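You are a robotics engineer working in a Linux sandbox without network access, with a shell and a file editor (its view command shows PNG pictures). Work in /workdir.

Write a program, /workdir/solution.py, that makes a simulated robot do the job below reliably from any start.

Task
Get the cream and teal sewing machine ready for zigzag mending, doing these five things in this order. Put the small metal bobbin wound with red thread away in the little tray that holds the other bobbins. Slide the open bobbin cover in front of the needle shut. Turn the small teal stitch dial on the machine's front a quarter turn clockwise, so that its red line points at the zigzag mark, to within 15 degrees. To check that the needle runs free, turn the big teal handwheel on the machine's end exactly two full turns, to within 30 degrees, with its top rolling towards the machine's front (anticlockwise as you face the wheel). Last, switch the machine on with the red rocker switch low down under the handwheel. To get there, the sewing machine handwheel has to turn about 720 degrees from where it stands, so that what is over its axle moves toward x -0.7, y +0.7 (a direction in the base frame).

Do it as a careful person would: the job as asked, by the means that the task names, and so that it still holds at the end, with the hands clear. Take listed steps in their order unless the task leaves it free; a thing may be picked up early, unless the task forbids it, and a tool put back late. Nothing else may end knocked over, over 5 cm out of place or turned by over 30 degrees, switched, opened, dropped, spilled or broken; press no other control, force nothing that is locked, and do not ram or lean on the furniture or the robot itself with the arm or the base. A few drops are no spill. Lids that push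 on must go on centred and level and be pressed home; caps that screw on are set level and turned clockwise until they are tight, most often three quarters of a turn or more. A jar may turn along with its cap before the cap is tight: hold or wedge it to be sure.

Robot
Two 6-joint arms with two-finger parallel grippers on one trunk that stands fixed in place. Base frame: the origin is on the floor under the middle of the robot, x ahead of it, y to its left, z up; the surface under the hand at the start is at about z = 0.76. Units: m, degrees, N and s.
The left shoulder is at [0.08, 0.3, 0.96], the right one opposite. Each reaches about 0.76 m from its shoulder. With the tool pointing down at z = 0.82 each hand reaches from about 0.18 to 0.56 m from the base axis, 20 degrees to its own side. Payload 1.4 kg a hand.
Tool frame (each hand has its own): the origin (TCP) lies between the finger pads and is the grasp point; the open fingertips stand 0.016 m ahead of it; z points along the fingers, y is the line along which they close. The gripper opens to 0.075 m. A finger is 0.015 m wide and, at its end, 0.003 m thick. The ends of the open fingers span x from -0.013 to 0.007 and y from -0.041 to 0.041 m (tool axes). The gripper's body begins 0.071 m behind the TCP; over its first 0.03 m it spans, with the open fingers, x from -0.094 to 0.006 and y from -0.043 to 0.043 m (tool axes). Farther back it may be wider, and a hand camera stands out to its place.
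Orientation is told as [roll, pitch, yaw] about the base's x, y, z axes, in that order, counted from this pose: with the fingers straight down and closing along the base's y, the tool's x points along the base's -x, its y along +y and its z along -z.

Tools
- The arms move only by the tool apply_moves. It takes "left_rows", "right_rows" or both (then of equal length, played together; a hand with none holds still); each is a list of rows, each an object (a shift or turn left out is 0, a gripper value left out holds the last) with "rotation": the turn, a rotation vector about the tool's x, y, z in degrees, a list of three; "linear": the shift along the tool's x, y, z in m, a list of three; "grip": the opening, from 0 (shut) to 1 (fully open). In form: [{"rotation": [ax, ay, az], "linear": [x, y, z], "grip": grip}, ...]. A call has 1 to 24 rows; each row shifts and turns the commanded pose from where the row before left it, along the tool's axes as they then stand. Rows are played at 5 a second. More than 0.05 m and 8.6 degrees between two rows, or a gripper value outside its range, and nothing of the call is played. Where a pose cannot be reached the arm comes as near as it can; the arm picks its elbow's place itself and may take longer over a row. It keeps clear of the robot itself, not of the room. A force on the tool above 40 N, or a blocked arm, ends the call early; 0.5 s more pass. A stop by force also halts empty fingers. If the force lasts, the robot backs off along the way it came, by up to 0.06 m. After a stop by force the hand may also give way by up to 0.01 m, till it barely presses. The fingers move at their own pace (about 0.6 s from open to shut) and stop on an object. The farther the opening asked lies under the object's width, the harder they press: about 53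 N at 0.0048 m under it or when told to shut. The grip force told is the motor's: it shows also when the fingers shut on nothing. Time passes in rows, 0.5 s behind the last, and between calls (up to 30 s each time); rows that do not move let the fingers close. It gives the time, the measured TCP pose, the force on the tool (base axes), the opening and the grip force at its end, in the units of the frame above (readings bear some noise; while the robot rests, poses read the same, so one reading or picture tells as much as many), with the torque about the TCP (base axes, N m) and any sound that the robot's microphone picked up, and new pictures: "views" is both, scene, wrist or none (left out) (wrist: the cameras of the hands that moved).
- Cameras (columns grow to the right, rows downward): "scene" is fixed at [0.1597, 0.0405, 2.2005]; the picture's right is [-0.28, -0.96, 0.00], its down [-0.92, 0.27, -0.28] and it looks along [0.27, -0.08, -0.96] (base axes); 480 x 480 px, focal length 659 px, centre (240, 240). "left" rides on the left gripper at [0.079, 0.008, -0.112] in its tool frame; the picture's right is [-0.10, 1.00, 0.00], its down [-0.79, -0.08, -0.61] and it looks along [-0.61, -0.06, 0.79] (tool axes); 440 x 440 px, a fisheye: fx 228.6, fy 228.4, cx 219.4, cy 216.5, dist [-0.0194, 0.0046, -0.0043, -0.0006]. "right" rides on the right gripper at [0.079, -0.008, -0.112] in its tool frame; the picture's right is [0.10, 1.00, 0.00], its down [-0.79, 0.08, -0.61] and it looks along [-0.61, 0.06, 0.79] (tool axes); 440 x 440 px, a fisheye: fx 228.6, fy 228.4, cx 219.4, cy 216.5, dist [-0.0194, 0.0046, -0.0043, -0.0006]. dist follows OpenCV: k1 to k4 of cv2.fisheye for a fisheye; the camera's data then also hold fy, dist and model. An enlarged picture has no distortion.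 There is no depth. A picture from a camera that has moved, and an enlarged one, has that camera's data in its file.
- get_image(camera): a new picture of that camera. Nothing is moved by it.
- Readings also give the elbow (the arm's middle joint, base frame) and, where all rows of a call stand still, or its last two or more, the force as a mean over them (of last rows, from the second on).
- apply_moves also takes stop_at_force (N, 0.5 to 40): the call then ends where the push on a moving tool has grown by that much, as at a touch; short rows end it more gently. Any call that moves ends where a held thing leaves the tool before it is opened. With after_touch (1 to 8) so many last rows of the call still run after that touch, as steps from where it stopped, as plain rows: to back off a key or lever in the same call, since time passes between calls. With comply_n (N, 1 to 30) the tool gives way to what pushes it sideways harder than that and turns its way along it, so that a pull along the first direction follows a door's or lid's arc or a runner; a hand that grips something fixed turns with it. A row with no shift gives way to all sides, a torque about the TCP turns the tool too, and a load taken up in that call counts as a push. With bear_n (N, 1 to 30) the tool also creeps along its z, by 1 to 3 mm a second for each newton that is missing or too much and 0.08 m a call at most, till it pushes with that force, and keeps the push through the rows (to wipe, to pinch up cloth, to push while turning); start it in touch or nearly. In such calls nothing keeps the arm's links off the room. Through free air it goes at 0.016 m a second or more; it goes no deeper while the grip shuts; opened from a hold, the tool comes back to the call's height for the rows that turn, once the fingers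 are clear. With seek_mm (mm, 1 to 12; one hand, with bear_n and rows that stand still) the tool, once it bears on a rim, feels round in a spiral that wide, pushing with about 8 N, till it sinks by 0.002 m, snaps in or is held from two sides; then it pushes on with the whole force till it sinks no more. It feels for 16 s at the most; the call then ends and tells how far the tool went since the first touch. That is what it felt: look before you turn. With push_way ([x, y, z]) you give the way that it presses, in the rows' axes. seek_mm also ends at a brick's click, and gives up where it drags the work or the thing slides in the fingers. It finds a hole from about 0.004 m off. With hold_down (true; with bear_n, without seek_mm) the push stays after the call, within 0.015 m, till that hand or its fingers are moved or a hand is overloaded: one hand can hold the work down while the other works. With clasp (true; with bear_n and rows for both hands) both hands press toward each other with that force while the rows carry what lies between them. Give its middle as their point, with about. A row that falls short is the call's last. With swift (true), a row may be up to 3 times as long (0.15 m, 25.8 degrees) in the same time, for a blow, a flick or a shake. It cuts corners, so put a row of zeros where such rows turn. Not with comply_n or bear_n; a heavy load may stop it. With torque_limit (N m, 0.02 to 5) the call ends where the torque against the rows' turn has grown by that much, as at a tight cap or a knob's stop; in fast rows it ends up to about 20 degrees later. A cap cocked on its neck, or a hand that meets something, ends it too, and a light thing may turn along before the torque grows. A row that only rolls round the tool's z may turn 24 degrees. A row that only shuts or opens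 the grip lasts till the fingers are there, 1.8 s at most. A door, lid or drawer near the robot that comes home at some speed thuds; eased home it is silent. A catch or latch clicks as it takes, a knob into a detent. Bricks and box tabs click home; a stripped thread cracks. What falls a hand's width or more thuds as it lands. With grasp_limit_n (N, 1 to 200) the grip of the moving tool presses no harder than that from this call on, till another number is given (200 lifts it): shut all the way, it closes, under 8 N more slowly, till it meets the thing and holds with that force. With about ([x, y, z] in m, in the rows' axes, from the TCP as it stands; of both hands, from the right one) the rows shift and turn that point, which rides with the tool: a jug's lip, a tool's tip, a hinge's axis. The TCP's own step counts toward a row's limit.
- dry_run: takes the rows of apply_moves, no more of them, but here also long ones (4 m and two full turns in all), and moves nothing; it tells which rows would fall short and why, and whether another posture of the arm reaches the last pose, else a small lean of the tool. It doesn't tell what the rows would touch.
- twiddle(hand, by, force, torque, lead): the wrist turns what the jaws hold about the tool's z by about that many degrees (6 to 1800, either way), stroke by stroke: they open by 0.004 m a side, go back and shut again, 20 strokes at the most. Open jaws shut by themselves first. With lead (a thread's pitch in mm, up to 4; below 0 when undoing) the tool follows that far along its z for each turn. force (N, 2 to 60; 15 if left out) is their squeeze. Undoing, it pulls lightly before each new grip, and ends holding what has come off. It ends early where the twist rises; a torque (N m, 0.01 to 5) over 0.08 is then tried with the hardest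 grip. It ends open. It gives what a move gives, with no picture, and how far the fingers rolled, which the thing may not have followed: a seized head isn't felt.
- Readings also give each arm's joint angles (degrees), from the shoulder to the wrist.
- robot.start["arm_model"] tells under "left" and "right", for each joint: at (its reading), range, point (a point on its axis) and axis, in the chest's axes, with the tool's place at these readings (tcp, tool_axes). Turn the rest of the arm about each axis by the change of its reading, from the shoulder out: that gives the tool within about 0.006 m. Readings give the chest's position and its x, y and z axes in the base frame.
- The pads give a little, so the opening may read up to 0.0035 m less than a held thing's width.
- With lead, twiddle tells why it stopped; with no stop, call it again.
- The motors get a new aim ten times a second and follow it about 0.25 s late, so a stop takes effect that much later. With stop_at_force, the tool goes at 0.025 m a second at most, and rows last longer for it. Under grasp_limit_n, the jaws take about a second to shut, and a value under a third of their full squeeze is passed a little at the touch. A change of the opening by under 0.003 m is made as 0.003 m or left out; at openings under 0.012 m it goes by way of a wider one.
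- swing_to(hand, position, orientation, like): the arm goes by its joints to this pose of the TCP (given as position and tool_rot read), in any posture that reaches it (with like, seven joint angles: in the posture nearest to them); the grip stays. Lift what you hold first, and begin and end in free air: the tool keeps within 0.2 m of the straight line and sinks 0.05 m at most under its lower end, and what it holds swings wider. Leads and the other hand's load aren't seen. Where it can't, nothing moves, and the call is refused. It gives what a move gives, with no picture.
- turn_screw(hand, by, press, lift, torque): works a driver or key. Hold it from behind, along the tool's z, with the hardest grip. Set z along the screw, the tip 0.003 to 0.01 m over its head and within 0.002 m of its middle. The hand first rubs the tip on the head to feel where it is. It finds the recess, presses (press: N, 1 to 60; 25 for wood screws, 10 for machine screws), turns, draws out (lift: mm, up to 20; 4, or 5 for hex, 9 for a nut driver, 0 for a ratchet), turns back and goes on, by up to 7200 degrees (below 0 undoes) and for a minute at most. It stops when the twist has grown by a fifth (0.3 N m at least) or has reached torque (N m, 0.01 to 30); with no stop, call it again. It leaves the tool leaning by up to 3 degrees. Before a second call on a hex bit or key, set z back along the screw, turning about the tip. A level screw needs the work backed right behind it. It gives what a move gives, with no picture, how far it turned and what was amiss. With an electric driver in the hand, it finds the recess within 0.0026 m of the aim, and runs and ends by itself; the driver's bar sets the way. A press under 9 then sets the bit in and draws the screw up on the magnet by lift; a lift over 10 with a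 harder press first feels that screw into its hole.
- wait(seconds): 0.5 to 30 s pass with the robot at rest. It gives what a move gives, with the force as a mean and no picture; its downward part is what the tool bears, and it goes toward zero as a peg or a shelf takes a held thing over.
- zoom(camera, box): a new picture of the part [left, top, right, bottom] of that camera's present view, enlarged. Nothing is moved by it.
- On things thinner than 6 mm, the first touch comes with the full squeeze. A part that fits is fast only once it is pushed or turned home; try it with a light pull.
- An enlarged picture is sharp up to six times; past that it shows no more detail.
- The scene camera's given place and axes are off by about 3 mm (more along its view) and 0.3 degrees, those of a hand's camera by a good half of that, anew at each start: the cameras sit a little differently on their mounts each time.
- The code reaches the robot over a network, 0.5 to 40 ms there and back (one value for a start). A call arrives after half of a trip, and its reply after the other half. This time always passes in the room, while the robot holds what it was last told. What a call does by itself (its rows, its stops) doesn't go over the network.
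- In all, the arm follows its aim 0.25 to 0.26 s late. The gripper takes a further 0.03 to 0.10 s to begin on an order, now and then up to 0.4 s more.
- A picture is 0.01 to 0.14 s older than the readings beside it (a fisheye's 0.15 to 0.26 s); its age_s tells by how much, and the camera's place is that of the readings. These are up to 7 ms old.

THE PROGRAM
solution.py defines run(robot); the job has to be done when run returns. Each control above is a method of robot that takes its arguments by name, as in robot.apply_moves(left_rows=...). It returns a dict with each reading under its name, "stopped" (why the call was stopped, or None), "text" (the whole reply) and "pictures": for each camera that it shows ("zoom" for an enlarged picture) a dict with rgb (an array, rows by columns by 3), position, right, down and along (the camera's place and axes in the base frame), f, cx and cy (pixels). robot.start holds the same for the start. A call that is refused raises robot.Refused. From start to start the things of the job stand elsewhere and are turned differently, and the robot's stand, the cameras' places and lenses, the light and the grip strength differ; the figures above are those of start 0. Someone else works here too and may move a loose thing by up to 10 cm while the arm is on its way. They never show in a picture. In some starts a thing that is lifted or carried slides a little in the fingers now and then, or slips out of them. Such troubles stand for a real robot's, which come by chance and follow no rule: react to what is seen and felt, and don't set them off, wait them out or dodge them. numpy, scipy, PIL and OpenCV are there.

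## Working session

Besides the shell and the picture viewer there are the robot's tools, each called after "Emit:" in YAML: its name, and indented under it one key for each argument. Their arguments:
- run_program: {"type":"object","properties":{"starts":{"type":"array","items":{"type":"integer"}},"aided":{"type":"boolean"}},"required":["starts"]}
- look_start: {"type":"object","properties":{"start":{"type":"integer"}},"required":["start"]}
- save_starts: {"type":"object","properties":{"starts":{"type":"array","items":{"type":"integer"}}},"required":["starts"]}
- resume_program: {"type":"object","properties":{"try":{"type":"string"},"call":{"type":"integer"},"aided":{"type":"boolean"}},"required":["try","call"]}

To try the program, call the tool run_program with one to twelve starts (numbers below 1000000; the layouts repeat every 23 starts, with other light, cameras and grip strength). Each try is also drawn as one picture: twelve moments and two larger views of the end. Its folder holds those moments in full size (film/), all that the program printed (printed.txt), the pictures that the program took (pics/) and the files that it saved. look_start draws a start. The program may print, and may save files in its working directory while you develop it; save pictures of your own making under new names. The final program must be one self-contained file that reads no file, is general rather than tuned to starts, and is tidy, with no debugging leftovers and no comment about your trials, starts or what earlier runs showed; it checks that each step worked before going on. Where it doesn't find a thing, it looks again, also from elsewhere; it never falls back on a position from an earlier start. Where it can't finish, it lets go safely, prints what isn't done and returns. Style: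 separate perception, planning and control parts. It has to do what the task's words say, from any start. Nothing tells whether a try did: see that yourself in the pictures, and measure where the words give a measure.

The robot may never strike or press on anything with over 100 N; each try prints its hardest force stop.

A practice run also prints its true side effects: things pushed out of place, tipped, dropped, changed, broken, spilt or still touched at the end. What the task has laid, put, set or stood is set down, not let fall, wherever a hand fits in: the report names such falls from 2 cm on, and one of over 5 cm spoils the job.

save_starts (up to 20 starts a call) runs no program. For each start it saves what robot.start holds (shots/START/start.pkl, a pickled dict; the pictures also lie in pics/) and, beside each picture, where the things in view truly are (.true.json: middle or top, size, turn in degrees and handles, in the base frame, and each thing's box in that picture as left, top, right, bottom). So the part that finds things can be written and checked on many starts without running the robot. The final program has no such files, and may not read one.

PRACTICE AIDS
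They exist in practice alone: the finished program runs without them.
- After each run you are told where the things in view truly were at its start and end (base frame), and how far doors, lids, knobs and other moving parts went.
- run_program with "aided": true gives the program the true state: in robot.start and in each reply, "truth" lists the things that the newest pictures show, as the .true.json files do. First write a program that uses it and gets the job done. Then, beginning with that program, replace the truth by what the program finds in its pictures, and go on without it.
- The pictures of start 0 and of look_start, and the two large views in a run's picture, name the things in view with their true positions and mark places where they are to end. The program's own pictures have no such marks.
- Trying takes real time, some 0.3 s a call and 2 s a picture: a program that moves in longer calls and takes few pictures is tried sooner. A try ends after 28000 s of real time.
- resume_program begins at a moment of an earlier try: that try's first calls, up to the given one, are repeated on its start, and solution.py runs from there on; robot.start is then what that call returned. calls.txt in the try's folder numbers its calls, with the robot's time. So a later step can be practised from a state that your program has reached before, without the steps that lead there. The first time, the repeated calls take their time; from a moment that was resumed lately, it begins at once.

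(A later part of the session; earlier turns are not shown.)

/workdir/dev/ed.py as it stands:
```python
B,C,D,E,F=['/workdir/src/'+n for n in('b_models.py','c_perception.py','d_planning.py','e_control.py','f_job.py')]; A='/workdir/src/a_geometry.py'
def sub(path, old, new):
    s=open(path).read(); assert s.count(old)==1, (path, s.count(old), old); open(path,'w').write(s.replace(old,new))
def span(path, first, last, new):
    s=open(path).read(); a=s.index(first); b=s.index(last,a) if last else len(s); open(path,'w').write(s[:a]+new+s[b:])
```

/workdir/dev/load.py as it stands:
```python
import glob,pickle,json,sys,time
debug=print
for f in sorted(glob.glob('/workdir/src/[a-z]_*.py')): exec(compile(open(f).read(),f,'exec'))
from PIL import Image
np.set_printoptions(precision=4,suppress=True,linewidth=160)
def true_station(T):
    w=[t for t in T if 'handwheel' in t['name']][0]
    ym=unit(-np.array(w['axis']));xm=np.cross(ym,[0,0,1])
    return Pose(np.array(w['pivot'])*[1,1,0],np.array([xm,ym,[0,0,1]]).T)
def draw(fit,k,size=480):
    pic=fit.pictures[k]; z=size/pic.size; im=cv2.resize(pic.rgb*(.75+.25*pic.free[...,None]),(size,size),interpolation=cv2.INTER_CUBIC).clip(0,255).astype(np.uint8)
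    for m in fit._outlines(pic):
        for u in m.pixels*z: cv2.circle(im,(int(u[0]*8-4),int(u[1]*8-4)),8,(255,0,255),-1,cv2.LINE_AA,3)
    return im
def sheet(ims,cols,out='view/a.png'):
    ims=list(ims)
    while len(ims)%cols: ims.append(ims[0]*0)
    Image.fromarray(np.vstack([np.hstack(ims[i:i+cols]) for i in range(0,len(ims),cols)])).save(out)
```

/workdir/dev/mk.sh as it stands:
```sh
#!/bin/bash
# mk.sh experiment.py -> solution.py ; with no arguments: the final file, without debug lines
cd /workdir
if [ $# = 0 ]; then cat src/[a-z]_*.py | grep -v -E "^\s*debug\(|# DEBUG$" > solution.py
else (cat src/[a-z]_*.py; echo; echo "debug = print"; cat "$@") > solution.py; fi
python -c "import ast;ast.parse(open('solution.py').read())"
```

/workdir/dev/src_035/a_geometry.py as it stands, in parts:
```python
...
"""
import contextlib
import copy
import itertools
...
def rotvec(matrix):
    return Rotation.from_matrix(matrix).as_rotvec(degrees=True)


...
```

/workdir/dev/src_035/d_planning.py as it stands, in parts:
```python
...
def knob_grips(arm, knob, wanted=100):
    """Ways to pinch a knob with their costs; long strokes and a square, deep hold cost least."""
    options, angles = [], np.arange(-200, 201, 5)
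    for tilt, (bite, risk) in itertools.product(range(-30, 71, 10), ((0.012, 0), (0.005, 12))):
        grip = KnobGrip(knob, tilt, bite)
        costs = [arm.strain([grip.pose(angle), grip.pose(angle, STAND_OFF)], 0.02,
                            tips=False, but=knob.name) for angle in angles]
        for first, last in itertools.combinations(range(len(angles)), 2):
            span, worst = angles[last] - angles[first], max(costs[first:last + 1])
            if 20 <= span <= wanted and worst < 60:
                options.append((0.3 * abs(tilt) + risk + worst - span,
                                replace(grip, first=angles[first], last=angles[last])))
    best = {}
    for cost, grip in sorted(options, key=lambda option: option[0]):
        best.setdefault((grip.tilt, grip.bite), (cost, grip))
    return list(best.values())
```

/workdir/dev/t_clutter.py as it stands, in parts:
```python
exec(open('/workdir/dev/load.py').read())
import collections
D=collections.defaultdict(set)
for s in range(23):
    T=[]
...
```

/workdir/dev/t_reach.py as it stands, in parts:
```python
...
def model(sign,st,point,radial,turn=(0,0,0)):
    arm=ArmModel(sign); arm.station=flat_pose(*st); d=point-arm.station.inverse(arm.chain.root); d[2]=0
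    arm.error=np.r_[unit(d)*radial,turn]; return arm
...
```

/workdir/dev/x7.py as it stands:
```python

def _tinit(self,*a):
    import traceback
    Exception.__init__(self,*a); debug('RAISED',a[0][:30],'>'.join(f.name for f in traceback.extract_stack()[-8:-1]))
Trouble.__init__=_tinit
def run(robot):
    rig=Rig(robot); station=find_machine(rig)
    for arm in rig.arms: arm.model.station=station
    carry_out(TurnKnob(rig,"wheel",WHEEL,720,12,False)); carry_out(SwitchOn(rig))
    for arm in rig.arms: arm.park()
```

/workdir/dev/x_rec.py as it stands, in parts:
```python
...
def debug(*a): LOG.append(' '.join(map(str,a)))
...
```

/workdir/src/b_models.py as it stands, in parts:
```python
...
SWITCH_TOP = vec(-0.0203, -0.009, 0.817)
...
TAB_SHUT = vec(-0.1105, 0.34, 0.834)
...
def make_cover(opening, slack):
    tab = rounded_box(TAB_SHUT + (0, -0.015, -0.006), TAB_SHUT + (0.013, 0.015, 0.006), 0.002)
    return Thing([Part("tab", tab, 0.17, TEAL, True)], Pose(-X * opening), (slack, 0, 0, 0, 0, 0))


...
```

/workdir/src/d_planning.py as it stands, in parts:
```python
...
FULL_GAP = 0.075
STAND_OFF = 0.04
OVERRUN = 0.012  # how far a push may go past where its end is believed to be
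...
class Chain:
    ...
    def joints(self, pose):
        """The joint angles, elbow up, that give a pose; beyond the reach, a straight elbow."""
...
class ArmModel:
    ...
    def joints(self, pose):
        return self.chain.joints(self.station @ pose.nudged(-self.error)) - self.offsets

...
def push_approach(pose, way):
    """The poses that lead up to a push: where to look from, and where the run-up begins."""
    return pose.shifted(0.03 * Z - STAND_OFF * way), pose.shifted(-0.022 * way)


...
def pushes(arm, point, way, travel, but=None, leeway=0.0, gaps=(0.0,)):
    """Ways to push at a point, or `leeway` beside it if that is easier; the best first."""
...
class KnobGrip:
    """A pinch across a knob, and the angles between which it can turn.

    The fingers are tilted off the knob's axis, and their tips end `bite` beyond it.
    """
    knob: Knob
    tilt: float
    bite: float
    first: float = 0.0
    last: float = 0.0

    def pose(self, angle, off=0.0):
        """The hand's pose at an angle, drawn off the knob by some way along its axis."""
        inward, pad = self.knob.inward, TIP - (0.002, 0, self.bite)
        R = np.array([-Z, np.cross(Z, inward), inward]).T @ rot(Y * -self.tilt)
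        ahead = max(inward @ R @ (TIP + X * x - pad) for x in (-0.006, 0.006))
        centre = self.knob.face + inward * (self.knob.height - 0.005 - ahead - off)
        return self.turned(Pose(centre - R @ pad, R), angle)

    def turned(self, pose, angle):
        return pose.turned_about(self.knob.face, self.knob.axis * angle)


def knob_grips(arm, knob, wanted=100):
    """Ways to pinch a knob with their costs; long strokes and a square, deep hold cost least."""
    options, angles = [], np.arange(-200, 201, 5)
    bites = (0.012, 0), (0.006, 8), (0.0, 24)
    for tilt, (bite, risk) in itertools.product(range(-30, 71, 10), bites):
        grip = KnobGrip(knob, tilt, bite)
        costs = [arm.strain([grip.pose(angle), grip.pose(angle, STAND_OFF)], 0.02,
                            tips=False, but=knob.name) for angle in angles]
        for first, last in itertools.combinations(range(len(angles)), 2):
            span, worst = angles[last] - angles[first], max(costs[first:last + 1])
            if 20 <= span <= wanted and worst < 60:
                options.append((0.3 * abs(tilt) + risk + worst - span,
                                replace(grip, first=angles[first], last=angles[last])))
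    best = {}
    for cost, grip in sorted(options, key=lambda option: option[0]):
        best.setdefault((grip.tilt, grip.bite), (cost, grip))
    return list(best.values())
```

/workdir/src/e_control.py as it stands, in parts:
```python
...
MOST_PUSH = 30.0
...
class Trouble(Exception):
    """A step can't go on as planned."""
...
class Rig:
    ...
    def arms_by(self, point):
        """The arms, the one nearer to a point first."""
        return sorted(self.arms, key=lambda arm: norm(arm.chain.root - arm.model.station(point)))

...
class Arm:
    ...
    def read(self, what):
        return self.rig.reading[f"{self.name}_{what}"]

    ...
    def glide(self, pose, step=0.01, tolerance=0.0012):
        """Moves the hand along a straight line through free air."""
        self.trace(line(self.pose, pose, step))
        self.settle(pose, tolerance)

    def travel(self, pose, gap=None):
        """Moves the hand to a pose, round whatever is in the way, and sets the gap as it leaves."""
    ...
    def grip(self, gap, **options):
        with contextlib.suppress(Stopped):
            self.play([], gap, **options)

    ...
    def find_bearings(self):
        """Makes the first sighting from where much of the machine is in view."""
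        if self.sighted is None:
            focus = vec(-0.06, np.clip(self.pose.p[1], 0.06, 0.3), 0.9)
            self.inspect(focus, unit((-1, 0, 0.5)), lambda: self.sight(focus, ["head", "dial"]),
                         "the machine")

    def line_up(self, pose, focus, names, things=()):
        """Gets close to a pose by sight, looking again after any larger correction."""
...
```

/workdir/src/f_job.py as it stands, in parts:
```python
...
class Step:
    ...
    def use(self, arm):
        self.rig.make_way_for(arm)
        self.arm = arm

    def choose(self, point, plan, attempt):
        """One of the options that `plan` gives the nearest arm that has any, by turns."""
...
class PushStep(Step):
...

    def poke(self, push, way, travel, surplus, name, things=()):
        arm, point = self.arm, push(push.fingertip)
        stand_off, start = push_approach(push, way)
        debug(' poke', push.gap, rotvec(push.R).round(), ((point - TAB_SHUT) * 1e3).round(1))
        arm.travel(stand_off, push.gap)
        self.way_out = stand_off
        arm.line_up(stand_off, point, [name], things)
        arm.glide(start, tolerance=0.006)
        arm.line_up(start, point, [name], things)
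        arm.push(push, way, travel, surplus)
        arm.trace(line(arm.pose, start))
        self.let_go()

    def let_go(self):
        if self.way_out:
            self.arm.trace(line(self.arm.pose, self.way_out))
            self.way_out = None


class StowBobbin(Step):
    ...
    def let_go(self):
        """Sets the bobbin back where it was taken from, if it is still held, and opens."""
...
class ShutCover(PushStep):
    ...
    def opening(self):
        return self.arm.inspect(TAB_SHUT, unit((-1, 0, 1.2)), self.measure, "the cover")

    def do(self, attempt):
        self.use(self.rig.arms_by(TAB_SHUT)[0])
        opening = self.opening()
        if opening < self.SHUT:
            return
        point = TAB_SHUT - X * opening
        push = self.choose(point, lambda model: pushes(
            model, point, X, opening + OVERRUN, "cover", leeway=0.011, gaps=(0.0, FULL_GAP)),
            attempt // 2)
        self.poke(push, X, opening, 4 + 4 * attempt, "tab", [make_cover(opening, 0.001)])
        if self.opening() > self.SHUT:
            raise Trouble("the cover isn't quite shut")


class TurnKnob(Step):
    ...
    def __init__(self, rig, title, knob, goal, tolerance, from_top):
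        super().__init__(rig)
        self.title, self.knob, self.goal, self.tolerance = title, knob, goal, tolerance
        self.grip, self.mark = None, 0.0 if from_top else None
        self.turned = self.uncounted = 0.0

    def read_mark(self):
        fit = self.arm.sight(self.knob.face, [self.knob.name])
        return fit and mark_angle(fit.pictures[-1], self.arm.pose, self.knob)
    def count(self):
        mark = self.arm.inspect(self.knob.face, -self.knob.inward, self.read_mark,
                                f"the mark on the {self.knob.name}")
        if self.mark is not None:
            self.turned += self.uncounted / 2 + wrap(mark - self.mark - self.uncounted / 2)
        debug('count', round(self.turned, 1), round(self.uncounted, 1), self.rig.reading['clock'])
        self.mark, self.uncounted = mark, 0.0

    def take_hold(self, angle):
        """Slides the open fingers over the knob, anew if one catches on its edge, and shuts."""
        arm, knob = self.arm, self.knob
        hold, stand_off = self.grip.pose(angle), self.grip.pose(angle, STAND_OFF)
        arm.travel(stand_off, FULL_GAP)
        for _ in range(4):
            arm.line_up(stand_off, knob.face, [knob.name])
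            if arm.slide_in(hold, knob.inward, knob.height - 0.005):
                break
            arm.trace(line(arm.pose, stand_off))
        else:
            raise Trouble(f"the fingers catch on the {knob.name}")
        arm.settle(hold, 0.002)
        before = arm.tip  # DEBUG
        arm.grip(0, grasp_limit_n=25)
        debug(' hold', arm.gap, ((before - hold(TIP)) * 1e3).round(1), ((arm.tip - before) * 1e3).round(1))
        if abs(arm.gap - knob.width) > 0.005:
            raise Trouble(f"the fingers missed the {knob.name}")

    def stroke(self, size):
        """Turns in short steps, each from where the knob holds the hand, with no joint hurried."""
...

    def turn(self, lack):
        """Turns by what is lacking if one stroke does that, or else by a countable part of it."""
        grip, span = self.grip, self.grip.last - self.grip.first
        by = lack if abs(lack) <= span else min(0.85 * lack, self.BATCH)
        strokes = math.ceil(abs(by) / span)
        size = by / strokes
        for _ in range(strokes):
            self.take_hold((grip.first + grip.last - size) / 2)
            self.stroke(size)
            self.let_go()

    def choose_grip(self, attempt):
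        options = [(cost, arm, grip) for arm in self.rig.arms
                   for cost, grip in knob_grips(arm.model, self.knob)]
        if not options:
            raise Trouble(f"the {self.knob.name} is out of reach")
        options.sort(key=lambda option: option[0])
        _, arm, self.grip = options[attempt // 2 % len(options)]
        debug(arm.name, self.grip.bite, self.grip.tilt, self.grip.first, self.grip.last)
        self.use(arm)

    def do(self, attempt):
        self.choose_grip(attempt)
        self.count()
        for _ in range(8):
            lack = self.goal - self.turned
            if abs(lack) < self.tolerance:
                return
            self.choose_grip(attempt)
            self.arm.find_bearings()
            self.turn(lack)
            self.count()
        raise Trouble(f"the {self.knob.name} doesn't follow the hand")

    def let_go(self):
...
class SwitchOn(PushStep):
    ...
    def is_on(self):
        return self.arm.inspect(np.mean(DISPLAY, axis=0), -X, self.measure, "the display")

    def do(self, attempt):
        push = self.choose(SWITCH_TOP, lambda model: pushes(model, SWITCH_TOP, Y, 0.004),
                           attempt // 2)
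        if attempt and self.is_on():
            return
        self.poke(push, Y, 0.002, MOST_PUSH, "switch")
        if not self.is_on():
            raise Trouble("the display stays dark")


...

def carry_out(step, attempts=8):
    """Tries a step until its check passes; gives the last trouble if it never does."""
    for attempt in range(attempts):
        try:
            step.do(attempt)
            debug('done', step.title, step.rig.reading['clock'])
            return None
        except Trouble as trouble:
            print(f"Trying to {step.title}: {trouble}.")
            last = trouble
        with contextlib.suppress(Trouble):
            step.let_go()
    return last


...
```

```bash
cd /workdir && python - <<'X'
exec(open('dev/ed.py').read())
sub(D,'''    bites = (0.012, 0), (0.006, 8), (0.0, 24)
    for tilt, (bite, risk) in itertools.product(range(-30, 71, 10), bites):
''','''    for tilt, (bite, risk) in itertools.product(range(-30, 71, 10), ((0.012, 0), (0.005, 12))):
''')
sub(D,'''    last: float = 0.0

    def pose(''','''    last: float = 0.0

    @property
    def span(self):
        return self.last - self.first

    def pose(''')
span(F,'''    def poke(self, push''','''        arm.glide(start, tolerance=0.006)''','''    def poke(self, choose_push, way, travel, surplus, name, things=()):
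        """Pushes in a way that is chosen anew once the hand has been sighted near the part."""
        for _ in range(2):
            push = choose_push()
            arm, point = self.arm, push(push.fingertip)
            stand_off, start = push_approach(push, way)
            debug(' poke', push.gap, rotvec(push.R).round(), ((point - TAB_SHUT) * 1e3).round(1), arm.model.joints(push).round())
            arm.travel(stand_off, push.gap)
            arm.line_up(stand_off, point, [name], things)
        self.way_out = stand_off
''')
span(F,'''        point = TAB_SHUT - X * opening
''','''        if self.opening() > self.SHUT''','''        point = TAB_SHUT - X * opening

        def plan(model):
            return pushes(model, point, X, opening + OVERRUN, "cover", 0.011, (0.0, FULL_GAP))

        self.poke(lambda: self.choose(point, plan, attempt // 2), X, opening, 4 + 4 * attempt,
                  "tab", [make_cover(opening, 0.001)])
''')
span(F,'''        push = self.choose(SWITCH_TOP''','''        if not self.is_on():''','''        def plan(model):
            return pushes(model, SWITCH_TOP, Y, 0.004)

        self.use(self.rig.arms_by(SWITCH_TOP)[0])
        if attempt and self.is_on():
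            return
        self.poke(lambda: self.choose(SWITCH_TOP, plan, attempt // 2), Y, 0.002, MOST_PUSH,
                  "switch")
''')
sub(F,'''        self.turned = self.uncounted = 0.0

''','''        self.turned = self.uncounted = 0.0
        self.setbacks = collections.Counter()

''')
sub(A,"import contextlib\n","import collections\nimport contextlib\n")
sub(F,'''        hold, stand_off = self.grip.pose(angle), self.grip.pose(angle, STAND_OFF)
''','''        hold, stand_off = self.grip.pose(angle), self.grip.pose(angle, STAND_OFF)
        arm.find_bearings()
''')
span(F,'''    def turn(self, lack):''','''        raise Trouble(f"the {self.knob.name} doesn't follow''','''    def turn(self, lack):
        """Turns by what is lacking if one stroke does that, or else by a countable part of it."""
        self.choose_grip()
        rest = lack if abs(lack) <= self.grip.span else min(0.85 * lack, self.BATCH)
        while rest:
            size = rest / math.ceil(abs(rest) / self.grip.span)
            self.take_hold((self.grip.first + self.grip.last - size) / 2)
            self.stroke(size)
            self.let_go()
            self.choose_grip()
            rest -= size

    def choose_grip(self):
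        """Takes the cheapest grip, counting against each the trouble that it has given."""
        options = [(cost + 8 * self.setbacks[grip.tilt, grip.bite], arm, grip)
                   for arm in self.rig.arms for cost, grip in knob_grips(arm.model, self.knob)]
        if not options:
            raise Trouble(f"the {self.knob.name} is out of reach")
        _, arm, self.grip = min(options, key=lambda option: option[0])
        debug(arm.name, self.grip.bite, self.grip.tilt, self.grip.first, self.grip.last)
        self.use(arm)

    def do(self, attempt):
        if self.grip:
            self.setbacks[self.grip.tilt, self.grip.bite] += 1
        self.choose_grip()
        self.count()
        for _ in range(8):
            lack = self.goal - self.turned
            if abs(lack) < self.tolerance:
                return
            self.turn(lack)
            self.count()
''')
sub(F,"def carry_out(step, attempts=8):","def carry_out(step, attempts=12):")
sub(F,"debug(' hold', arm.gap,","debug(' hold', arm.joints[2], arm.gap,")
X
dev/mk.sh dev/x7.py dev/x_rec.py
```

```text
(no output)
```

Emit:
run_program:
  starts: [35,32]
  aided: true

```text
start 35: the program ran to its end; ended at 824 s after 532 calls; force stops 0; side effects: none; picture: runs/036_start35/film.png
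truly, at the start (base frame, m): bobbin middle [0.53, 0.213, 0.766], turned -133.0 degrees; bobbin tray top [0.52, 0.32, 0.763], turned 180.0 degrees; sewing machine bobbin cover middle [0.643, 0.29, 0.837], slid to 0.042 (shut 0.0, open 0.042); sewing machine stitch dial middle [0.69, 0.007, 0.96], turned to 0.0 degrees (shut 0.0, open 180.0); sewing machine handwheel middle [0.77, -0.062, 1.0], turned to -0.0 degrees (shut 0.0, open 360.0); sewing machine power switch middle [0.75, -0.054, 0.805], turned to -7.0 degrees (shut -7.0, open 7.0); bobbin middle [0.469, 0.3, 0.77], turned 90.0 degrees; bobbin middle [0.469, 0.34, 0.77], turned 90.0 degrees; bobbin middle [0.503, 0.34, 0.77], turned 90.0 degrees; thread spool middle [0.512, -0.22, 0.786], turned -180.0 degrees; bobbin tray middle [0.52, 0.32, 0.766], turned 180.0 degrees; bobbin middle [0.537, 0.3, 0.77], turned 90.0 degrees; bobbin middle [0.537, 0.34, 0.77], turned 90.0 degrees; bobbin middle [0.571, 0.3, 0.77], turned 90.0 degrees; bobbin middle [0.571, 0.34, 0.77], turned 90.0 degrees; thread spool middle [0.532, -0.17, 0.786], turned -180.0 degrees
truly, at the end (base frame, m): bobbin middle [0.53, 0.213, 0.766], turned -133.0 degrees; bobbin tray top [0.52, 0.32, 0.763], turned 180.0 degrees; sewing machine bobbin cover middle [0.643, 0.29, 0.837], slid to 0.042 (shut 0.0, open 0.042); sewing machine stitch dial middle [0.69, 0.007, 0.96], turned to 0.0 degrees (shut 0.0, open 180.0); sewing machine handwheel middle [0.77, -0.062, 1.0], turned to 719.7 degrees (shut 0.0, open 360.0); sewing machine power switch middle [0.75, -0.054, 0.805], turned to 7.0 degrees (shut -7.0, open 7.0); bobbin middle [0.469, 0.34, 0.77], turned 90.0 degrees; bobbin middle [0.469, 0.3, 0.77], turned 90.0 degrees;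 bobbin middle [0.503, 0.34, 0.77], turned 90.0 degrees; bobbin tray middle [0.52, 0.32, 0.766], turned 180.0 degrees; bobbin middle [0.537, 0.34, 0.77], turned 90.0 degrees; thread spool middle [0.512, -0.22, 0.786], turned -180.0 degrees; bobbin middle [0.537, 0.3, 0.77], turned 90.0 degrees; bobbin middle [0.571, 0.34, 0.77], turned 90.0 degrees; bobbin middle [0.571, 0.3, 0.77], turned 90.0 degrees; thread spool middle [0.532, -0.17, 0.786], turned -180.0 degrees
truly, parts that move: sewing machine bobbin cover slides from 0 (shut) to 42 (open) mm: 42 at the start, 42 to 42 on the way, 42 at the end; sewing machine stitch dial turns from 0 (shut) to 180 (open) degrees: 0 at the start, 0 to 0 on the way, 0 at the end; sewing machine handwheel turns from 0 (shut) to 360 (open) degrees: -0 at the start, -0 to 719.7 on the way, 719.7 at the end; sewing machine power switch turns from -7 (shut) to 7 (open) degrees: -7 at the start, -7 to 7 on the way, 7 at the end; sewing machine speed slider slides from 0 (shut) to 50 (open) mm: 0 at the start, 0 to 0 on the way, 0 at the end; sewing desk right top drawer slides from 0 (shut) to 343 (open) mm: 0 at the start, 0 to 0 on the way, 0 at the end; sewing machine start button slides from 0 (shut) to 2 (open) mm: -0 at the start, -0 to -0 on the way, -0 at the end; sewing machine needle bar slides from 0 (shut) to 11 (open) mm: 1.1 at the start, 1.1 to 1.1 on the way, 1.1 at the end
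STOP 428 stopped in row 5 (right hand): the arm was blocked (hand on something outside); the commanded pose is now the measured one
Trying to switch the machine on: stopped in row 5 (right hand): the arm was blocked (hand on something outside); the commanded pose is now the measured one.
Trying to switch the machine on: the display stays dark.

start 32: the program ran to its end; ended at 741 s after 489 calls; force stops 0; side effects: none; picture: runs/036_start32/film.png
truly, at the start (base frame, m): bobbin middle [0.544, 0.181, 0.766], turned -101.0 degrees; bobbin tray top [0.52, 0.32, 0.763], turned 180.0 degrees; sewing machine bobbin cover middle [0.643, 0.29, 0.837], slid to 0.042 (shut 0.0, open 0.042); sewing machine stitch dial middle [0.69, 0.007, 0.96], turned to 0.0 degrees (shut 0.0, open 180.0); sewing machine handwheel middle [0.77, -0.062, 1.0], turned to -0.0 degrees (shut 0.0, open 360.0); sewing machine power switch middle [0.75, -0.054, 0.805], turned to -7.0 degrees (shut -7.0, open 7.0); bobbin middle [0.469, 0.3, 0.77], turned 90.0 degrees; bobbin middle [0.469, 0.34, 0.77], turned 90.0 degrees; bobbin middle [0.503, 0.34, 0.77], turned 90.0 degrees; thread spool middle [0.512, -0.22, 0.786], turned -180.0 degrees; bobbin tray middle [0.52, 0.32, 0.766], turned 180.0 degrees; bobbin middle [0.537, 0.3, 0.77], turned 90.0 degrees; bobbin middle [0.537, 0.34, 0.77], turned 90.0 degrees; bobbin middle [0.571, 0.3, 0.77], turned 90.0 degrees; thread spool middle [0.532, -0.17, 0.786], turned -180.0 degrees; bobbin middle [0.571, 0.34, 0.77], turned 90.0 degrees
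truly, at the end (base frame, m): bobbin middle [0.544, 0.181, 0.766], turned -101.0 degrees; bobbin tray top [0.52, 0.32, 0.763], turned 180.0 degrees; sewing machine bobbin cover middle [0.643, 0.29, 0.837], slid to 0.042 (shut 0.0, open 0.042); sewing machine stitch dial middle [0.69, 0.007, 0.96], turned to 0.0 degrees (shut 0.0, open 180.0); sewing machine handwheel middle [0.77, -0.062, 1.0], turned to 720.5 degrees (shut 0.0, open 360.0); sewing machine power switch middle [0.75, -0.054, 0.805], turned to 7.0 degrees (shut -7.0, open 7.0); bobbin middle [0.469, 0.34, 0.77], turned 90.0 degrees; bobbin middle [0.469, 0.3, 0.77], turned 90.0 degrees; bobbin middle [0.503, 0.34, 0.77], turned 90.0 degrees; thread spool middle [0.512, -0.22, 0.786], turned -180.0 degrees; bobbin tray middle [0.52, 0.32, 0.766], turned 180.0 degrees; bobbin middle [0.537, 0.34, 0.77], turned 90.0 degrees; bobbin middle [0.537, 0.3, 0.77], turned 90.0 degrees; bobbin middle [0.571, 0.34, 0.77], turned 90.0 degrees; bobbin middle [0.571, 0.3, 0.77], turned 90.0 degrees; thread spool middle [0.532, -0.17, 0.786], turned -180.0 degrees
truly, parts that move: sewing machine bobbin cover slides from 0 (shut) to 42 (open) mm: 42 at the start, 42 to 42 on the way, 42 at the end; sewing machine stitch dial turns from 0 (shut) to 180 (open) degrees: 0 at the start, 0 to 0 on the way, 0 at the end; sewing machine handwheel turns from 0 (shut) to 360 (open) degrees: -0 at the start, -0.1 to 720.5 on the way, 720.5 at the end; sewing machine power switch turns from -7 (shut) to 7 (open) degrees: -7 at the start, -7 to 7 on the way, 7 at the end; sewing machine speed slider slides from 0 (shut) to 50 (open) mm: 0 at the start, 0 to 0 on the way, 0 at the end; sewing desk right top drawer slides from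 0 (shut) to 343 (open) mm: 0 at the start, 0 to 0 on the way, 0 at the end; sewing machine start button slides from 0 (shut) to 2 (open) mm: -0 at the start, -0 to -0 on the way, -0 at the end; sewing machine needle bar slides from 0 (shut) to 11 (open) mm: 1.2 at the start, 1.2 to 1.2 on the way, 1.2 at the end
STOP 482 stopped in row 6 (right hand): the arm was blocked (hand on something outside); the commanded pose is now the measured one
Trying to switch the machine on: stopped in row 6 (right hand): the arm was blocked (hand on something outside); the commanded pose is now the measured one.
```

```bash
cd /workdir && for r in 35 32; do grep -E "right 0|hold|count" runs/036_start$r/log.txt | cut -c6-70 | awk '{printf "%s | ", $0} END {print ""}' | cut -c1-1500; sed -n '/done wheel/,$p' runs/036_start$r/log.txt | grep -v RAISED | cut -c1-130; done
```

```text
right 0.012 70 -100 -75 | count 0.0 0.0 15.1 | right 0.012 70 -110 -65 |  hold 46.3 0.0717 [-1.  -0.1  0. ] [ 0.1 -0.1 -0.3] | right 0.012 70 -105 -65 |  hold 51.1 0.0714 [-0.8  0.1  0.8] [-0.2  0.  -1.5] | right 0.012 70 -105 -65 |  hold 50.8 0.0711 [-1.1 -0.3  1.5] [ 0.1 -0.1 -1.7] | right 0.012 70 -110 -65 |  hold 47.0 0.0717 [-0.9  1.2 -0.1] [0.1 0.2 0.3] | right 0.012 70 -110 -65 |  hold 47.8 0.0711 [-0.3 -0.1  1.9] [-0.2  0.1 -1.8] | right 0.012 70 -110 -65 |  hold 47.8 0.0714 [-0.3  0.2  1.6] [-0.2  0.1 -1.8] | right 0.012 70 -110 -65 | count 256.5 240.0 199.4 | right 0.012 70 -110 -65 |  hold 47.2 0.0714 [-0.  -0.4  0.6] [ 0.1 -0.4 -0.8] | right 0.012 70 -110 -65 |  hold 47.6 0.0711 [0.6 0.1 0.9] [-0.2 -0.3 -1.2] | right 0.012 70 -110 -65 |  hold 47.6 0.0714 [-0.4  0.3 -1.2] [-0.2  0.1 -1.3] | right 0.012 70 -105 -65 |  hold 49.4 0.0714 [0.7 0.8 0.2] [-0.1 -0.1 -1.2] | right 0.012 70 -105 -65 |  hold 50.4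 0.0711 [ 0.5  0.1 -0.7] [ 0.4 -0.2 -0.1] | right 0.012 70 -110 -65 |  hold 46.9 0.0717 [0.3 1.1 0.8] [ 0.   0.2 -1.1] | right 0.012 70 -110 -65 | count 506.8 240.0 410.1 | right 0.012 70 -110 -65 |  hold 49.2 0.0717 [-0.6  0.8  0. ] [ 0.2  0.2 -0.3] | right 0.012 70 -105 -65 |  hold 52.0 0.0717 [-0.3  0.9 -1. ] [-0.3  0.1 -1.4] | right 0.012 70 -105 -65 |  hold 52.2 0.0714 [-0.4  0.1 -1.4] [0.  0.3 0.9] | right 0.012 70 -105 -65 |  hold 51.8 0.0714 [ 0.2  0.  -0.9] [ 0.1  0.5 -1.5] | right 0.012 70 -105 -65 |  hold 51.6 0.0711 [ 0.5 -0.9  0.9] [-0.   0.1 -1.8] | righ
 391 done wheel 620.5
 391  poke 0.0 [-15. 115.  49.] [  90.2 -349.9  -12.1] [10. 78. 40. -9. 57. 17.]
 396   V ['switch'] True 78/0.92 1.0 [-1.2 -2.7  1.2] [ 0.6 -0.1  0.6  4.3  1.5  0.1] 45.3
 398  poke 0.0 [-15. 115.  49.] [  90.2 -349.9  -12.1] [ 10.  78.  42. -13.  57.  18.]
 402   V ['switch'] True 77/0.89 0.25 [ 0.4  1.6 -2. ] [ 0.6 -0.2  0.6  4.3  1.5  0. ] 46.7
 409   V ['switch'] True 76/0.85 0.26 [-0.6 -1.3  0.2] [ 0.5 -0.2  0.7  4.3  1.4  0. ] 43.9
 413   R [  0.7 -16.1   1.8] [ 0.3  1.  -0.1 -0.1 -0.2  0.2]
 414   R [ -0.7 -14.   -0.1] [ 0.3  1.4 -0.8  0.3 -0.1  0.2]
 415   R [ 0.6 -9.4  0.6] [ 0.4  1.3 -1.   0.9  0.1  0.2]
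 416   R [ 0.9 -6.1  0.9] [ 0.4  0.9 -0.2  0.6  0.3  0.4]
 417   R [-0.6 -3.8 -3.7] [0.4 0.6 0.1 0.3 0.3 0.5]
 418   N 0.0 [-1.3 -2.2 -4. ] -2.2 40.4
 419   N 0.3 [-1.8 -0.2 -5.1] -0.4 40.2
 420   N 0.4 [-2.3  0.2 -6.4] -0.1 40.5
 421   N 1.4 [-2.8  0.8 -4.9] -0.2 40.0
 422   N 2.6 [-3.   1.6 -4.3] -0.2 40.0
 423   N 4.0 [-3.1  3.  -3.9] 0.2 39.6
 424   N 5.3 [ -8.2   4.9 -13.1] 1.2 40.7
 425   N 6.2 [ -7.3   5.4 -10.3] 1.1 39.8
 426   N 8.4 [ -7.4   7.  -10.2] 1.1 39.5
 427   N 11.3 [ -9.8   9.4 -12. ] 1.6 39.6
 428 STOP 428 stopped in row 5 (right hand): the arm was blocked (hand on something outside); the commanded pose is now the measur
 428 Trying to switch the machine on: stopped in row 5 (right hand): the arm was blocked (hand on something outside); the commande
 434   V ['display', 'dial'] True 107/0.95 1.0 [1.2 4.3 1.4] [ 0.5 -0.2  0.7  4.3  1.4  0. ] 86.3
 434 display [0.     0.0006 0.002 ] 1.0
 434  poke 0.0 [-15. 115.  49.] [  90.2 -349.9  -12.1] [ 10.  78.  41. -10.  57.  17.]
 439   V ['switch'] True 78/0.89 1.0 [-1.4  0.6 -1.2] [ 0.4  0.2  0.3  4.4  1.3 -0. ] 42.2
 444  poke 0.0 [-15. 115.  49.] [  90.2 -349.9  -12.1] [10. 78. 39. -9. 57. 17.]
 448   V ['switch'] True 77/0.89 0.22 [ 1.  -1.1 -1. ] [ 0.4  0.2  0.3  4.4  1.3 -0. ] 44.0
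 455   V ['switch'] True 75/0.84 0.24 [-1.2  1.5  1.2] [ 0.4  0.2  0.3  4.3  1.3 -0. ] 42.7
 459   R [-1.5 -9.1 -2. ] [-0.2  0.5 -1.3  1.5  1.1 -0.7]
 460   R [ 0.5 -8.3  1.8] [-0.2  0.1  0.1  0.4  1.4 -0.8]
 461   R [-1.4 -7.2 -8.1] [-0.1 -0.7  0.4  0.3  1.4 -0.9]
 462   R [-2.1 -4.2 -6.4] [-0.2 -1.2  0.2  0.1  1.4 -0.9]
 463   R [-0.4 -3.8 -5.2] [-0.1 -1.4 -0.3  0.6  1.  -0.8]
 464   N 0.0 [-1.3 -1.4 -2.6] -1.4 40.8
 465   N 0.0 [-0.8  0.5  1.3] 0.5 40.2
 466   N 0.1 [0.1 2.5 6. ] 2.5 39.8
 467   N 0.1 [ 2.2  5.  11.7] 5.0 39.4
 468   N 0.0 [ 2.4  8.8 10.3] 8.8 38.6
 469   N 0.0 [ 3.3 12.2 10.7] 12.2 37.9
 470   N 0.0 [ 3.5 12.8  9.1] 12.8 37.7
 471   N 0.9 [ 3.4 13.6  8.6] 13.0 37.4
 472   N 2.0 [ 3.9 14.5  6.9] 13.1 37.6
 473   N 3.2 [ 3.3 15.6  6.9] 13.4 37.8
 474   N 4.4 [ 3.  16.5  7. ] 13.4 37.7
 475   N 6.1 [ 2.7 17.7  7.2] 13.5 37.6
 476   N 8.2 [ 2.1 19.3  7.5] 13.6 37.5
 477   N 10.8 [ 0.9 21.6  7. ] 14.1 38.2
 485   V ['display', 'dial'] True 98/0.97 1.0 [ 1.8 -0.7  1. ] [ 0.4  0.2  0.3  4.3  1.3 -0. ] 85.5
 485 display [0.     0.0006 0.0024] 1.0
 485 Trying to switch the machine on: the display stays dark.
 489   V ['display', 'dial'] True 103/0.96 0.21 [ 0.7 -0.7 -0. ] [ 0.4  0.4  0.1  4.3  1.2 -0. ] 84.5
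 489 display [0.     0.0011 0.0026] 1.0
 489  poke 0.0 [-20. 116.  32.] [  90.2 -348.9  -11.7] [14. 72. 48. -8. 71.  6.]
 494   V ['switch'] True 73/0.85 0.91 [-0.1  1.6  0.4] [ 0.4  0.6 -0.   4.3  1.2 -0. ] 53.2
 496  poke 0.0 [-20. 116.  32.] [  90.2 -348.9  -11.7] [ 14.  72.  49. -10.  70.   7.]
 500   V ['switch'] True 75/0.87 0.22 [ 0.3 -1.  -0.2] [ 0.4  0.5 -0.   4.3  1.2 -0. ] 53.8
 506   V ['switch'] True 74/0.83 0.26 [ 0.3 -0.4 -0.4] [ 0.4  0.5 -0.   4.4  1.2 -0.1] 53.3
 510   R [ -0.3 -10.    0.5] [-0.   0.9 -0.6  0.7  1.1 -0.8]
 511   R [ 0.9 -9.4  1.3] [ 0.   0.8 -0.3  0.6  1.  -1. ]
 512   R [ 0.3 -6.6  1. ] [-0.   0.9 -0.3  0.7  0.7 -1.1]
 513   R [ 0.7 -5.2  0.3] [ 0.   0.9 -0.3  0.9  0.7 -1.1]
 514   R [-0.3 -2.8 -0.7] [-0.   0.9 -0.3  1.   0.6 -1. ]
 515   N 0.0 [-0.5 -0.8 -1.7] -0.8 48.8
 516   N 0.0 [ 0.1 -0.  -0.8] -0.0 48.4
 517   N 0.8 [ 0.1  1.  -0.9] 0.5 47.4
 518   N 1.7 [-0.3  2.1 -2.7] 0.8 47.6
 519   N 2.7 [-2.   2.6 -4. ] 0.6 47.5
 520   N 4.1 [-2.1  3.5 -5.3] 0.4 47.5
 521   N 5.7 [-3.7  5.4 -7.1] 1.0 48.0
 522   N 7.1 [-4.3  6.2 -6.9] 0.9 48.1
 523 HEARD 523 click
 523   N 9.5 [-5.1 10.2 -6.3] 3.0 48.0
 531   V ['display', 'dial'] True 101/0.95 0.9 [-1.1  0.8  0.3] [ 0.4  0.4 -0.   4.4  1.2 -0.1] 85.0
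 531 display [0.3979 0.4844 0.5542] 1.0
 531 done switch the machine on 818.1
right 0.012 70 -100 -75 | count 0.0 0.0 15.2 | right 0.012 70 -105 -70 |  hold 48.0 0.0716 [ 0.1 -1.1 -0.1] [0.1 0.9 1.2] | right 0.012 70 -105 -70 |  hold 47.1 0.0716 [ 0.6  1.4 -0.6] [-0.1  0.2 -0.1] | right 0.012 70 -105 -70 |  hold 48.2 0.0714 [ 0.2 -0.5  0.6] [ 0.4 -0.2  0.3] | right 0.012 70 -105 -70 |  hold 47.8 0.0712 [-0.8  0.8  1.2] [ 0.2 -0.1 -1.7] | right 0.012 70 -105 -70 |  hold 47.8 0.0711 [-0.7 -1.  -1. ] [0.3 0.2 0.1] | right 0.012 70 -105 -70 |  hold 48.2 0.0711 [0.4 1.1 0.5] [-0.3  0.  -1. ] | right 0.012 70 -105 -70 |  hold 47.5 0.0711 [-0.3  1.2  1. ] [-0.1  0.2  0.1] | right 0.012 70 -105 -70 | count 242.8 240.0 223.9 | right 0.012 70 -105 -70 |  hold 47.9 0.0712 [-0.4  1.3  0.9] [0.7 0.  0.7] | right 0.012 70 -105 -70 |  hold 47.7 0.0712 [ 0.7 -0.5 -1.4] [0.4 0.1 1.8] | right 0.012 70 -105 -70 |  hold 46.7 0.0711 [1.  1.4 0.7] [ 0.   0.2 -1.6] | right 0.012 70 -105 -70 |  hold 48.2 0.0711 [-0.5 -1.   0.3] [0.4 0.1 0.9] | right 0.012 70 -105 -70 |  hold 46.9 0.0711 [-1.3  0.4  0.9] [ 0.6 -0.  -1.6] | right 0.012 70 -105 -70 |  hold 48.5 0.0712 [ 0.4 -0.8  1. ] [ 0.1 -0.1 -0.1] | right 0.012 70 -105 -70 |  hold 46.9 0.0711 [-0.2  0.1  0.8] [ 0.3  0.3 -1.5] | right 0.012 70 -105 -70 | count 494.0 240.0 431.0 | right 0.012 70 -105 -70 |  hold 49.0 0.0716 [1.5 0.4 0.2] [-0.   0.   1.6] | right 0.012 70 -105 -70 |  hold 49.5 0.0716 [-0.2  0.3  1. ] [0.  0.  0.1] | right 0.012 70 -105 -70 |  hold 48.7 0.0716 [ 0.3 -1.4  0.2] [-0.4  1.  -1. ] | right 0.012 70 -
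 446 done wheel 674.9
 446  poke 0.0 [-15. 115.  49.] [  90.2 -349.9  -12.1] [11. 81. 35. -5. 58. 15.]
 451   V ['switch'] True 75/0.86 1.0 [-0.5 -1.3  3.5] [-0.6  0.5  0.6  2.2  0.5  2.1] 37.7
 454  poke 0.0 [-15. 115.  49.] [  90.2 -349.9  -12.1] [11. 81. 36. -8. 58. 16.]
 458   V ['switch'] True 77/0.89 0.26 [ 0.7  1.  -1.5] [-0.6  0.5  0.6  2.3  0.5  2.1] 41.8
 464   V ['switch'] True 74/0.83 0.25 [ 0.5 -1.  -0.1] [-0.6  0.4  0.7  2.3  0.4  2.1] 39.0
 467   R [  1.1 -17.3   2.7] [ 0.1 -0.2 -0.1 -0.2  0.2  0.3]
 468   R [  1.  -16.3   2.7] [ 0.2  0.2 -0.6  0.1  0.1  0.3]
 469   R [  1.5 -10.6   2. ] [ 0.3 -0.2  0.5 -0.1  0.4  0.3]
 470   R [-0.8 -7.2 -5.4] [ 0.2 -0.8  0.9 -0.5  0.2  0.4]
 471   R [-1.5 -4.2 -2.6] [ 0.3 -0.8  0.9 -1.3  0.2  0.5]
 472   N 0.0 [ 0.1 -2.  -1.1] -2.0 35.8
 473   N 0.0 [-0.3 -0.3 -1.5] -0.3 35.8
 474   N 0.2 [-0.4  0.1 -2.6] 0.0 36.2
 475   N 1.2 [ 1.5  0.8 -0. ] -0.1 34.3
 476   N 2.4 [ 1.1  1.9 -0.5] 0.2 34.6
 477   N 3.6 [-0.1  2.9 -3.9] 0.4 35.4
 478   N 4.9 [-1.8  3.9 -3.7] 0.5 35.6
 479   N 6.7 [-1.8  5.4 -3.3] 0.7 35.2
 480   N 8.8 [-2.7  7.  -2.7] 0.8 35.4
 481   N 11.7 [-3.4  9.  -2.7] 0.8 36.1
 482 STOP 482 stopped in row 6 (right hand): the arm was blocked (hand on something outside); the commanded pose is now the measur
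 482 HEARD 482 click
 482 Trying to switch the machine on: stopped in row 6 (right hand): the arm was blocked (hand on something outside); the commande
 488   V ['display', 'dial'] True 107/0.95 1.0 [-0.2  3.6 -1.4] [-0.7  0.4  0.7  2.3  0.4  2.1] 85.9
 488 display [0.401  0.4778 0.5532] 1.0
 488 done switch the machine on 735.8
```

```bash
cd /workdir && cat dev/t_sw.py; python dev/t_sw.py 16 | cut -c1-200 | tail -60
```

```text
exec(open('/workdir/dev/load.py').read())
import re,os
np.set_printoptions(precision=1)
def rep(r,s): return Pose(r[s+'_position'],Rotation.from_euler('xyz',r[s+'_tool_rot'],degrees=True).as_matrix()@FINGERS_DOWN)
for f in sorted(glob.glob('/workdir/runs/*/log.txt')):
    if int(f.split('runs/')[1][:3])<int(sys.argv[1]): continue
    L=open(f).read().split('\n')
    cs=[i for i,l in enumerate(L) if 'HEARD' in l and 'click' in l and ' N ' in L[i+1]]
    if not cs: continue
    log=pickle.load(open(f.replace('log.txt','rec.pkl'),'rb')); i=cs[-1]; c=int(L[i].split()[0]); n=int(f.split('start')[1].split('/')[0])
    r=log[c-1][2]; yaw=-45 if n%23 in(0,4,3,5,6,11,15,17,19) else 0
    R=rot(Z*-yaw)@rep(r,'right').R; e=R@X*np.sign(R[2,0])
    print(f.split('/')[3],'L',n%23,'lean %.0f upright %.0f slant %.0f'%(np.degrees(np.arcsin(e[1])),np.degrees(np.arccos(e[2])),angle_between(R@Z,Y)),'|',L[i-1].split('N')[-1],'|',L[i+1].split('N')[1],'| F',rot(Z*-yaw)@r['right_mean force'])
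017_start28 L 5 lean -2 upright 38 slant 53 |  11.1 [-1.4  3.3 -0.9] |  14.0 [-1.4  4.8  0.6] | F [ -2.6 -15.7   2.5]
017_start30 L 7 lean -6 upright 36 slant 49 |  14.9 [-0.6 12.  -0.8] |  16.9 [-0.3 14.1  0.1] | F [ -6.  -17.4   3.3]
017_start31 L 8 lean -5 upright 41 slant 50 |  19.0 [-0.4  8.   0.1] |  21.9 [ 0.4 10.3  0.9] | F [ -2.1 -19.6   1. ]
017_start35 L 12 lean -16 upright 34 slant 63 |  10.6 [0.8 9.2 0.7] |  11.9 [ 0.2 11.8  1.3] | F [ -7.5 -13.3   3.1]
017_start43 L 20 lean -4 upright 35 slant 53 |  6.8 [1.9 4.7 0.7] |  9.0 [2.  7.2 1.9] | F [-3.9 -9.3  2.3]
018_start46 L 0 lean -6 upright 37 slant 53 |  14.9 [ 0.   2.7 -1.9] |  18.2 [-0.3  4.5 -0.3] | F [ -3.5 -19.2   2.3]
018_start50 L 4 lean -8 upright 38 slant 50 |  13.8 [-0.6  4.9 -2.7] |  16.3 [-0.7  6.8 -1.6] | F [ -3.5 -18.3   1.8]
018_start51 L 5 lean -2 upright 38 slant 53 |  5.5 [ 0.3 -0.  -0.7] |  7.5 [-0.3  2.   0.5] | F [-1.3 -7.9  1.5]
018_start55 L 9 lean -29 upright 45 slant 62 |  4.7 [ 1.3  3.4 -0.6] |  6.4 [1.2 6.5 0.3] | F [-0.1 -5.1  1.5]
018_start57 L 11 lean -6 upright 39 slant 51 |  6.5 [-1.   2.5 -0.5] |  8.5 [-1.5  5.1  0.8] | F [ -2.1 -10.    2.2]
018_start66 L 20 lean -4 upright 36 slant 53 |  10.4 [ 0.5  6.9 -0.1] |  13.1 [0.9 9.8 1.3] | F [ -7.4 -14.2   2.9]
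019_start53 L 7 lean -6 upright 37 slant 49 |  8.2 [-2.2  5.7 -3.3] |  9.9 [-2.6  8.3 -2.5] | F [ -3.6 -10.4   1.3]
019_start58 L 12 lean -9 upright 33 slant 55 |  9.8 [ 4.1  9.9 -2.1] |  11.5 [ 2.8 13.  -1. ] | F [-11.4 -12.    0.7]
019_start69 L 0 lean -6 upright 37 slant 53 |  10.0 [-0.2  3.8 -2.4] |  12.5 [-0.2  5.5 -0.9] | F [ -0.9 -11.6   1. ]
019_start72 L 3 lean -2 upright 38 slant 52 |  473 STOP 473 stopped in row 10 (right hand): the arm was blocked (hand on something outside); the commanded pose is now the measured one |  27.6 [ -5.7  
019_start84 L 15 lean -3 upright 40 slant 53 |  11.2 [-1.5  3.1 -0.9] |  14.1 [-2.5  5.7  1.5] | F [ -1.7 -14.1   0.9]
024_start171 L 10 lean -7 upright 41 slant 50 |  9.6 [-0.7  4.5  1.6] |  11.4 [-0.3  7.7  2.6] | F [ -3.3 -11.9   2.4]
024_start220 L 13 lean -7 upright 42 slant 49 |  6.3 [-1.   2.1 -0.7] |  8.0 [-0.2  4.6 -0.4] | F [-1.5 -7.9  1.8]
024_start685 L 18 lean -31 upright 50 slant 63 |  5.6 [1.8 2.4 0.1] |  7.3 [1.4 6.2 0.9] | F [-4.  -6.8  1.4]
026_start2322 L 22 lean -3 upright 31 slant 51 |  12.2 [-0.7 10.4  2.2] |  14.2 [-0.3 13.7  3.7] | F [  3.4 -13.2   1.2]
029_start2322 L 22 lean -3 upright 32 slant 50 |  9.7 [-0.7  7.3  0. ] 1.1 68.6 |  12.9 [-1.1 11.7  1.2] 3.4 68.3 | F [ -7.8 -11.2   1.3]
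029_start31 L 8 lean -6 upright 41 slant 50 |  8.5 [-0.8  3.1 -1.6] -1.8 81.8 |  11.5 [-1.4  6.4 -0.9] -0.1 81.5 | F [-6.7 -9.4  1.8]
029_start685 L 18 lean -3 upright 26 slant 58 |  5.1 [ 0.   2.3 -2.3] -1.6 43.7 |  7.0 [-1.5  5.7 -1.5] 0.4 43.7 | F [-2.3 -6.   1.2]
029_start870 L 19 lean -3 upright 39 slant 50 |  11.8 [-3.2  3.3 -2. ] -1.7 104.4 |  16.4 [-4.9  6.   0.8] -1.0 104.4 | F [  0.2 -11.3   0.4]
033_start685 L 18 lean -3 upright 26 slant 58 |  5.0 [ 0.6  2.1 -3.6] -1.7 42.5 |  6.9 [-0.5  5.4 -3.3] 0.2 42.8 | F [-2.6 -5.8  1. ]
035_start32 L 9 lean 3 upright 25 slant 59 |  5.8 [-1.7  4.4 -4.4] 0.0 43.4 |  7.8 [-3.   8.4 -4.1] 2.4 43.7 | F [ 6.5 -4.  -0.5]
035_start35 L 12 lean -9 upright 31 slant 48 |  8.4 [-1.1  9.  -1.2] 3.1 39.1 |  10.9 [-2.5 13.8 -0. ] 6.1 38.7 | F [-1.5 -8.7  0. ]
036_start35 L 12 lean 1 upright 25 slant 58 |  7.1 [-4.3  6.2 -6.9] 0.9 48.1 |  9.5 [-5.1 10.2 -6.3] 3.0 48.0 | F [-2.  -7.1 -1.4]
```

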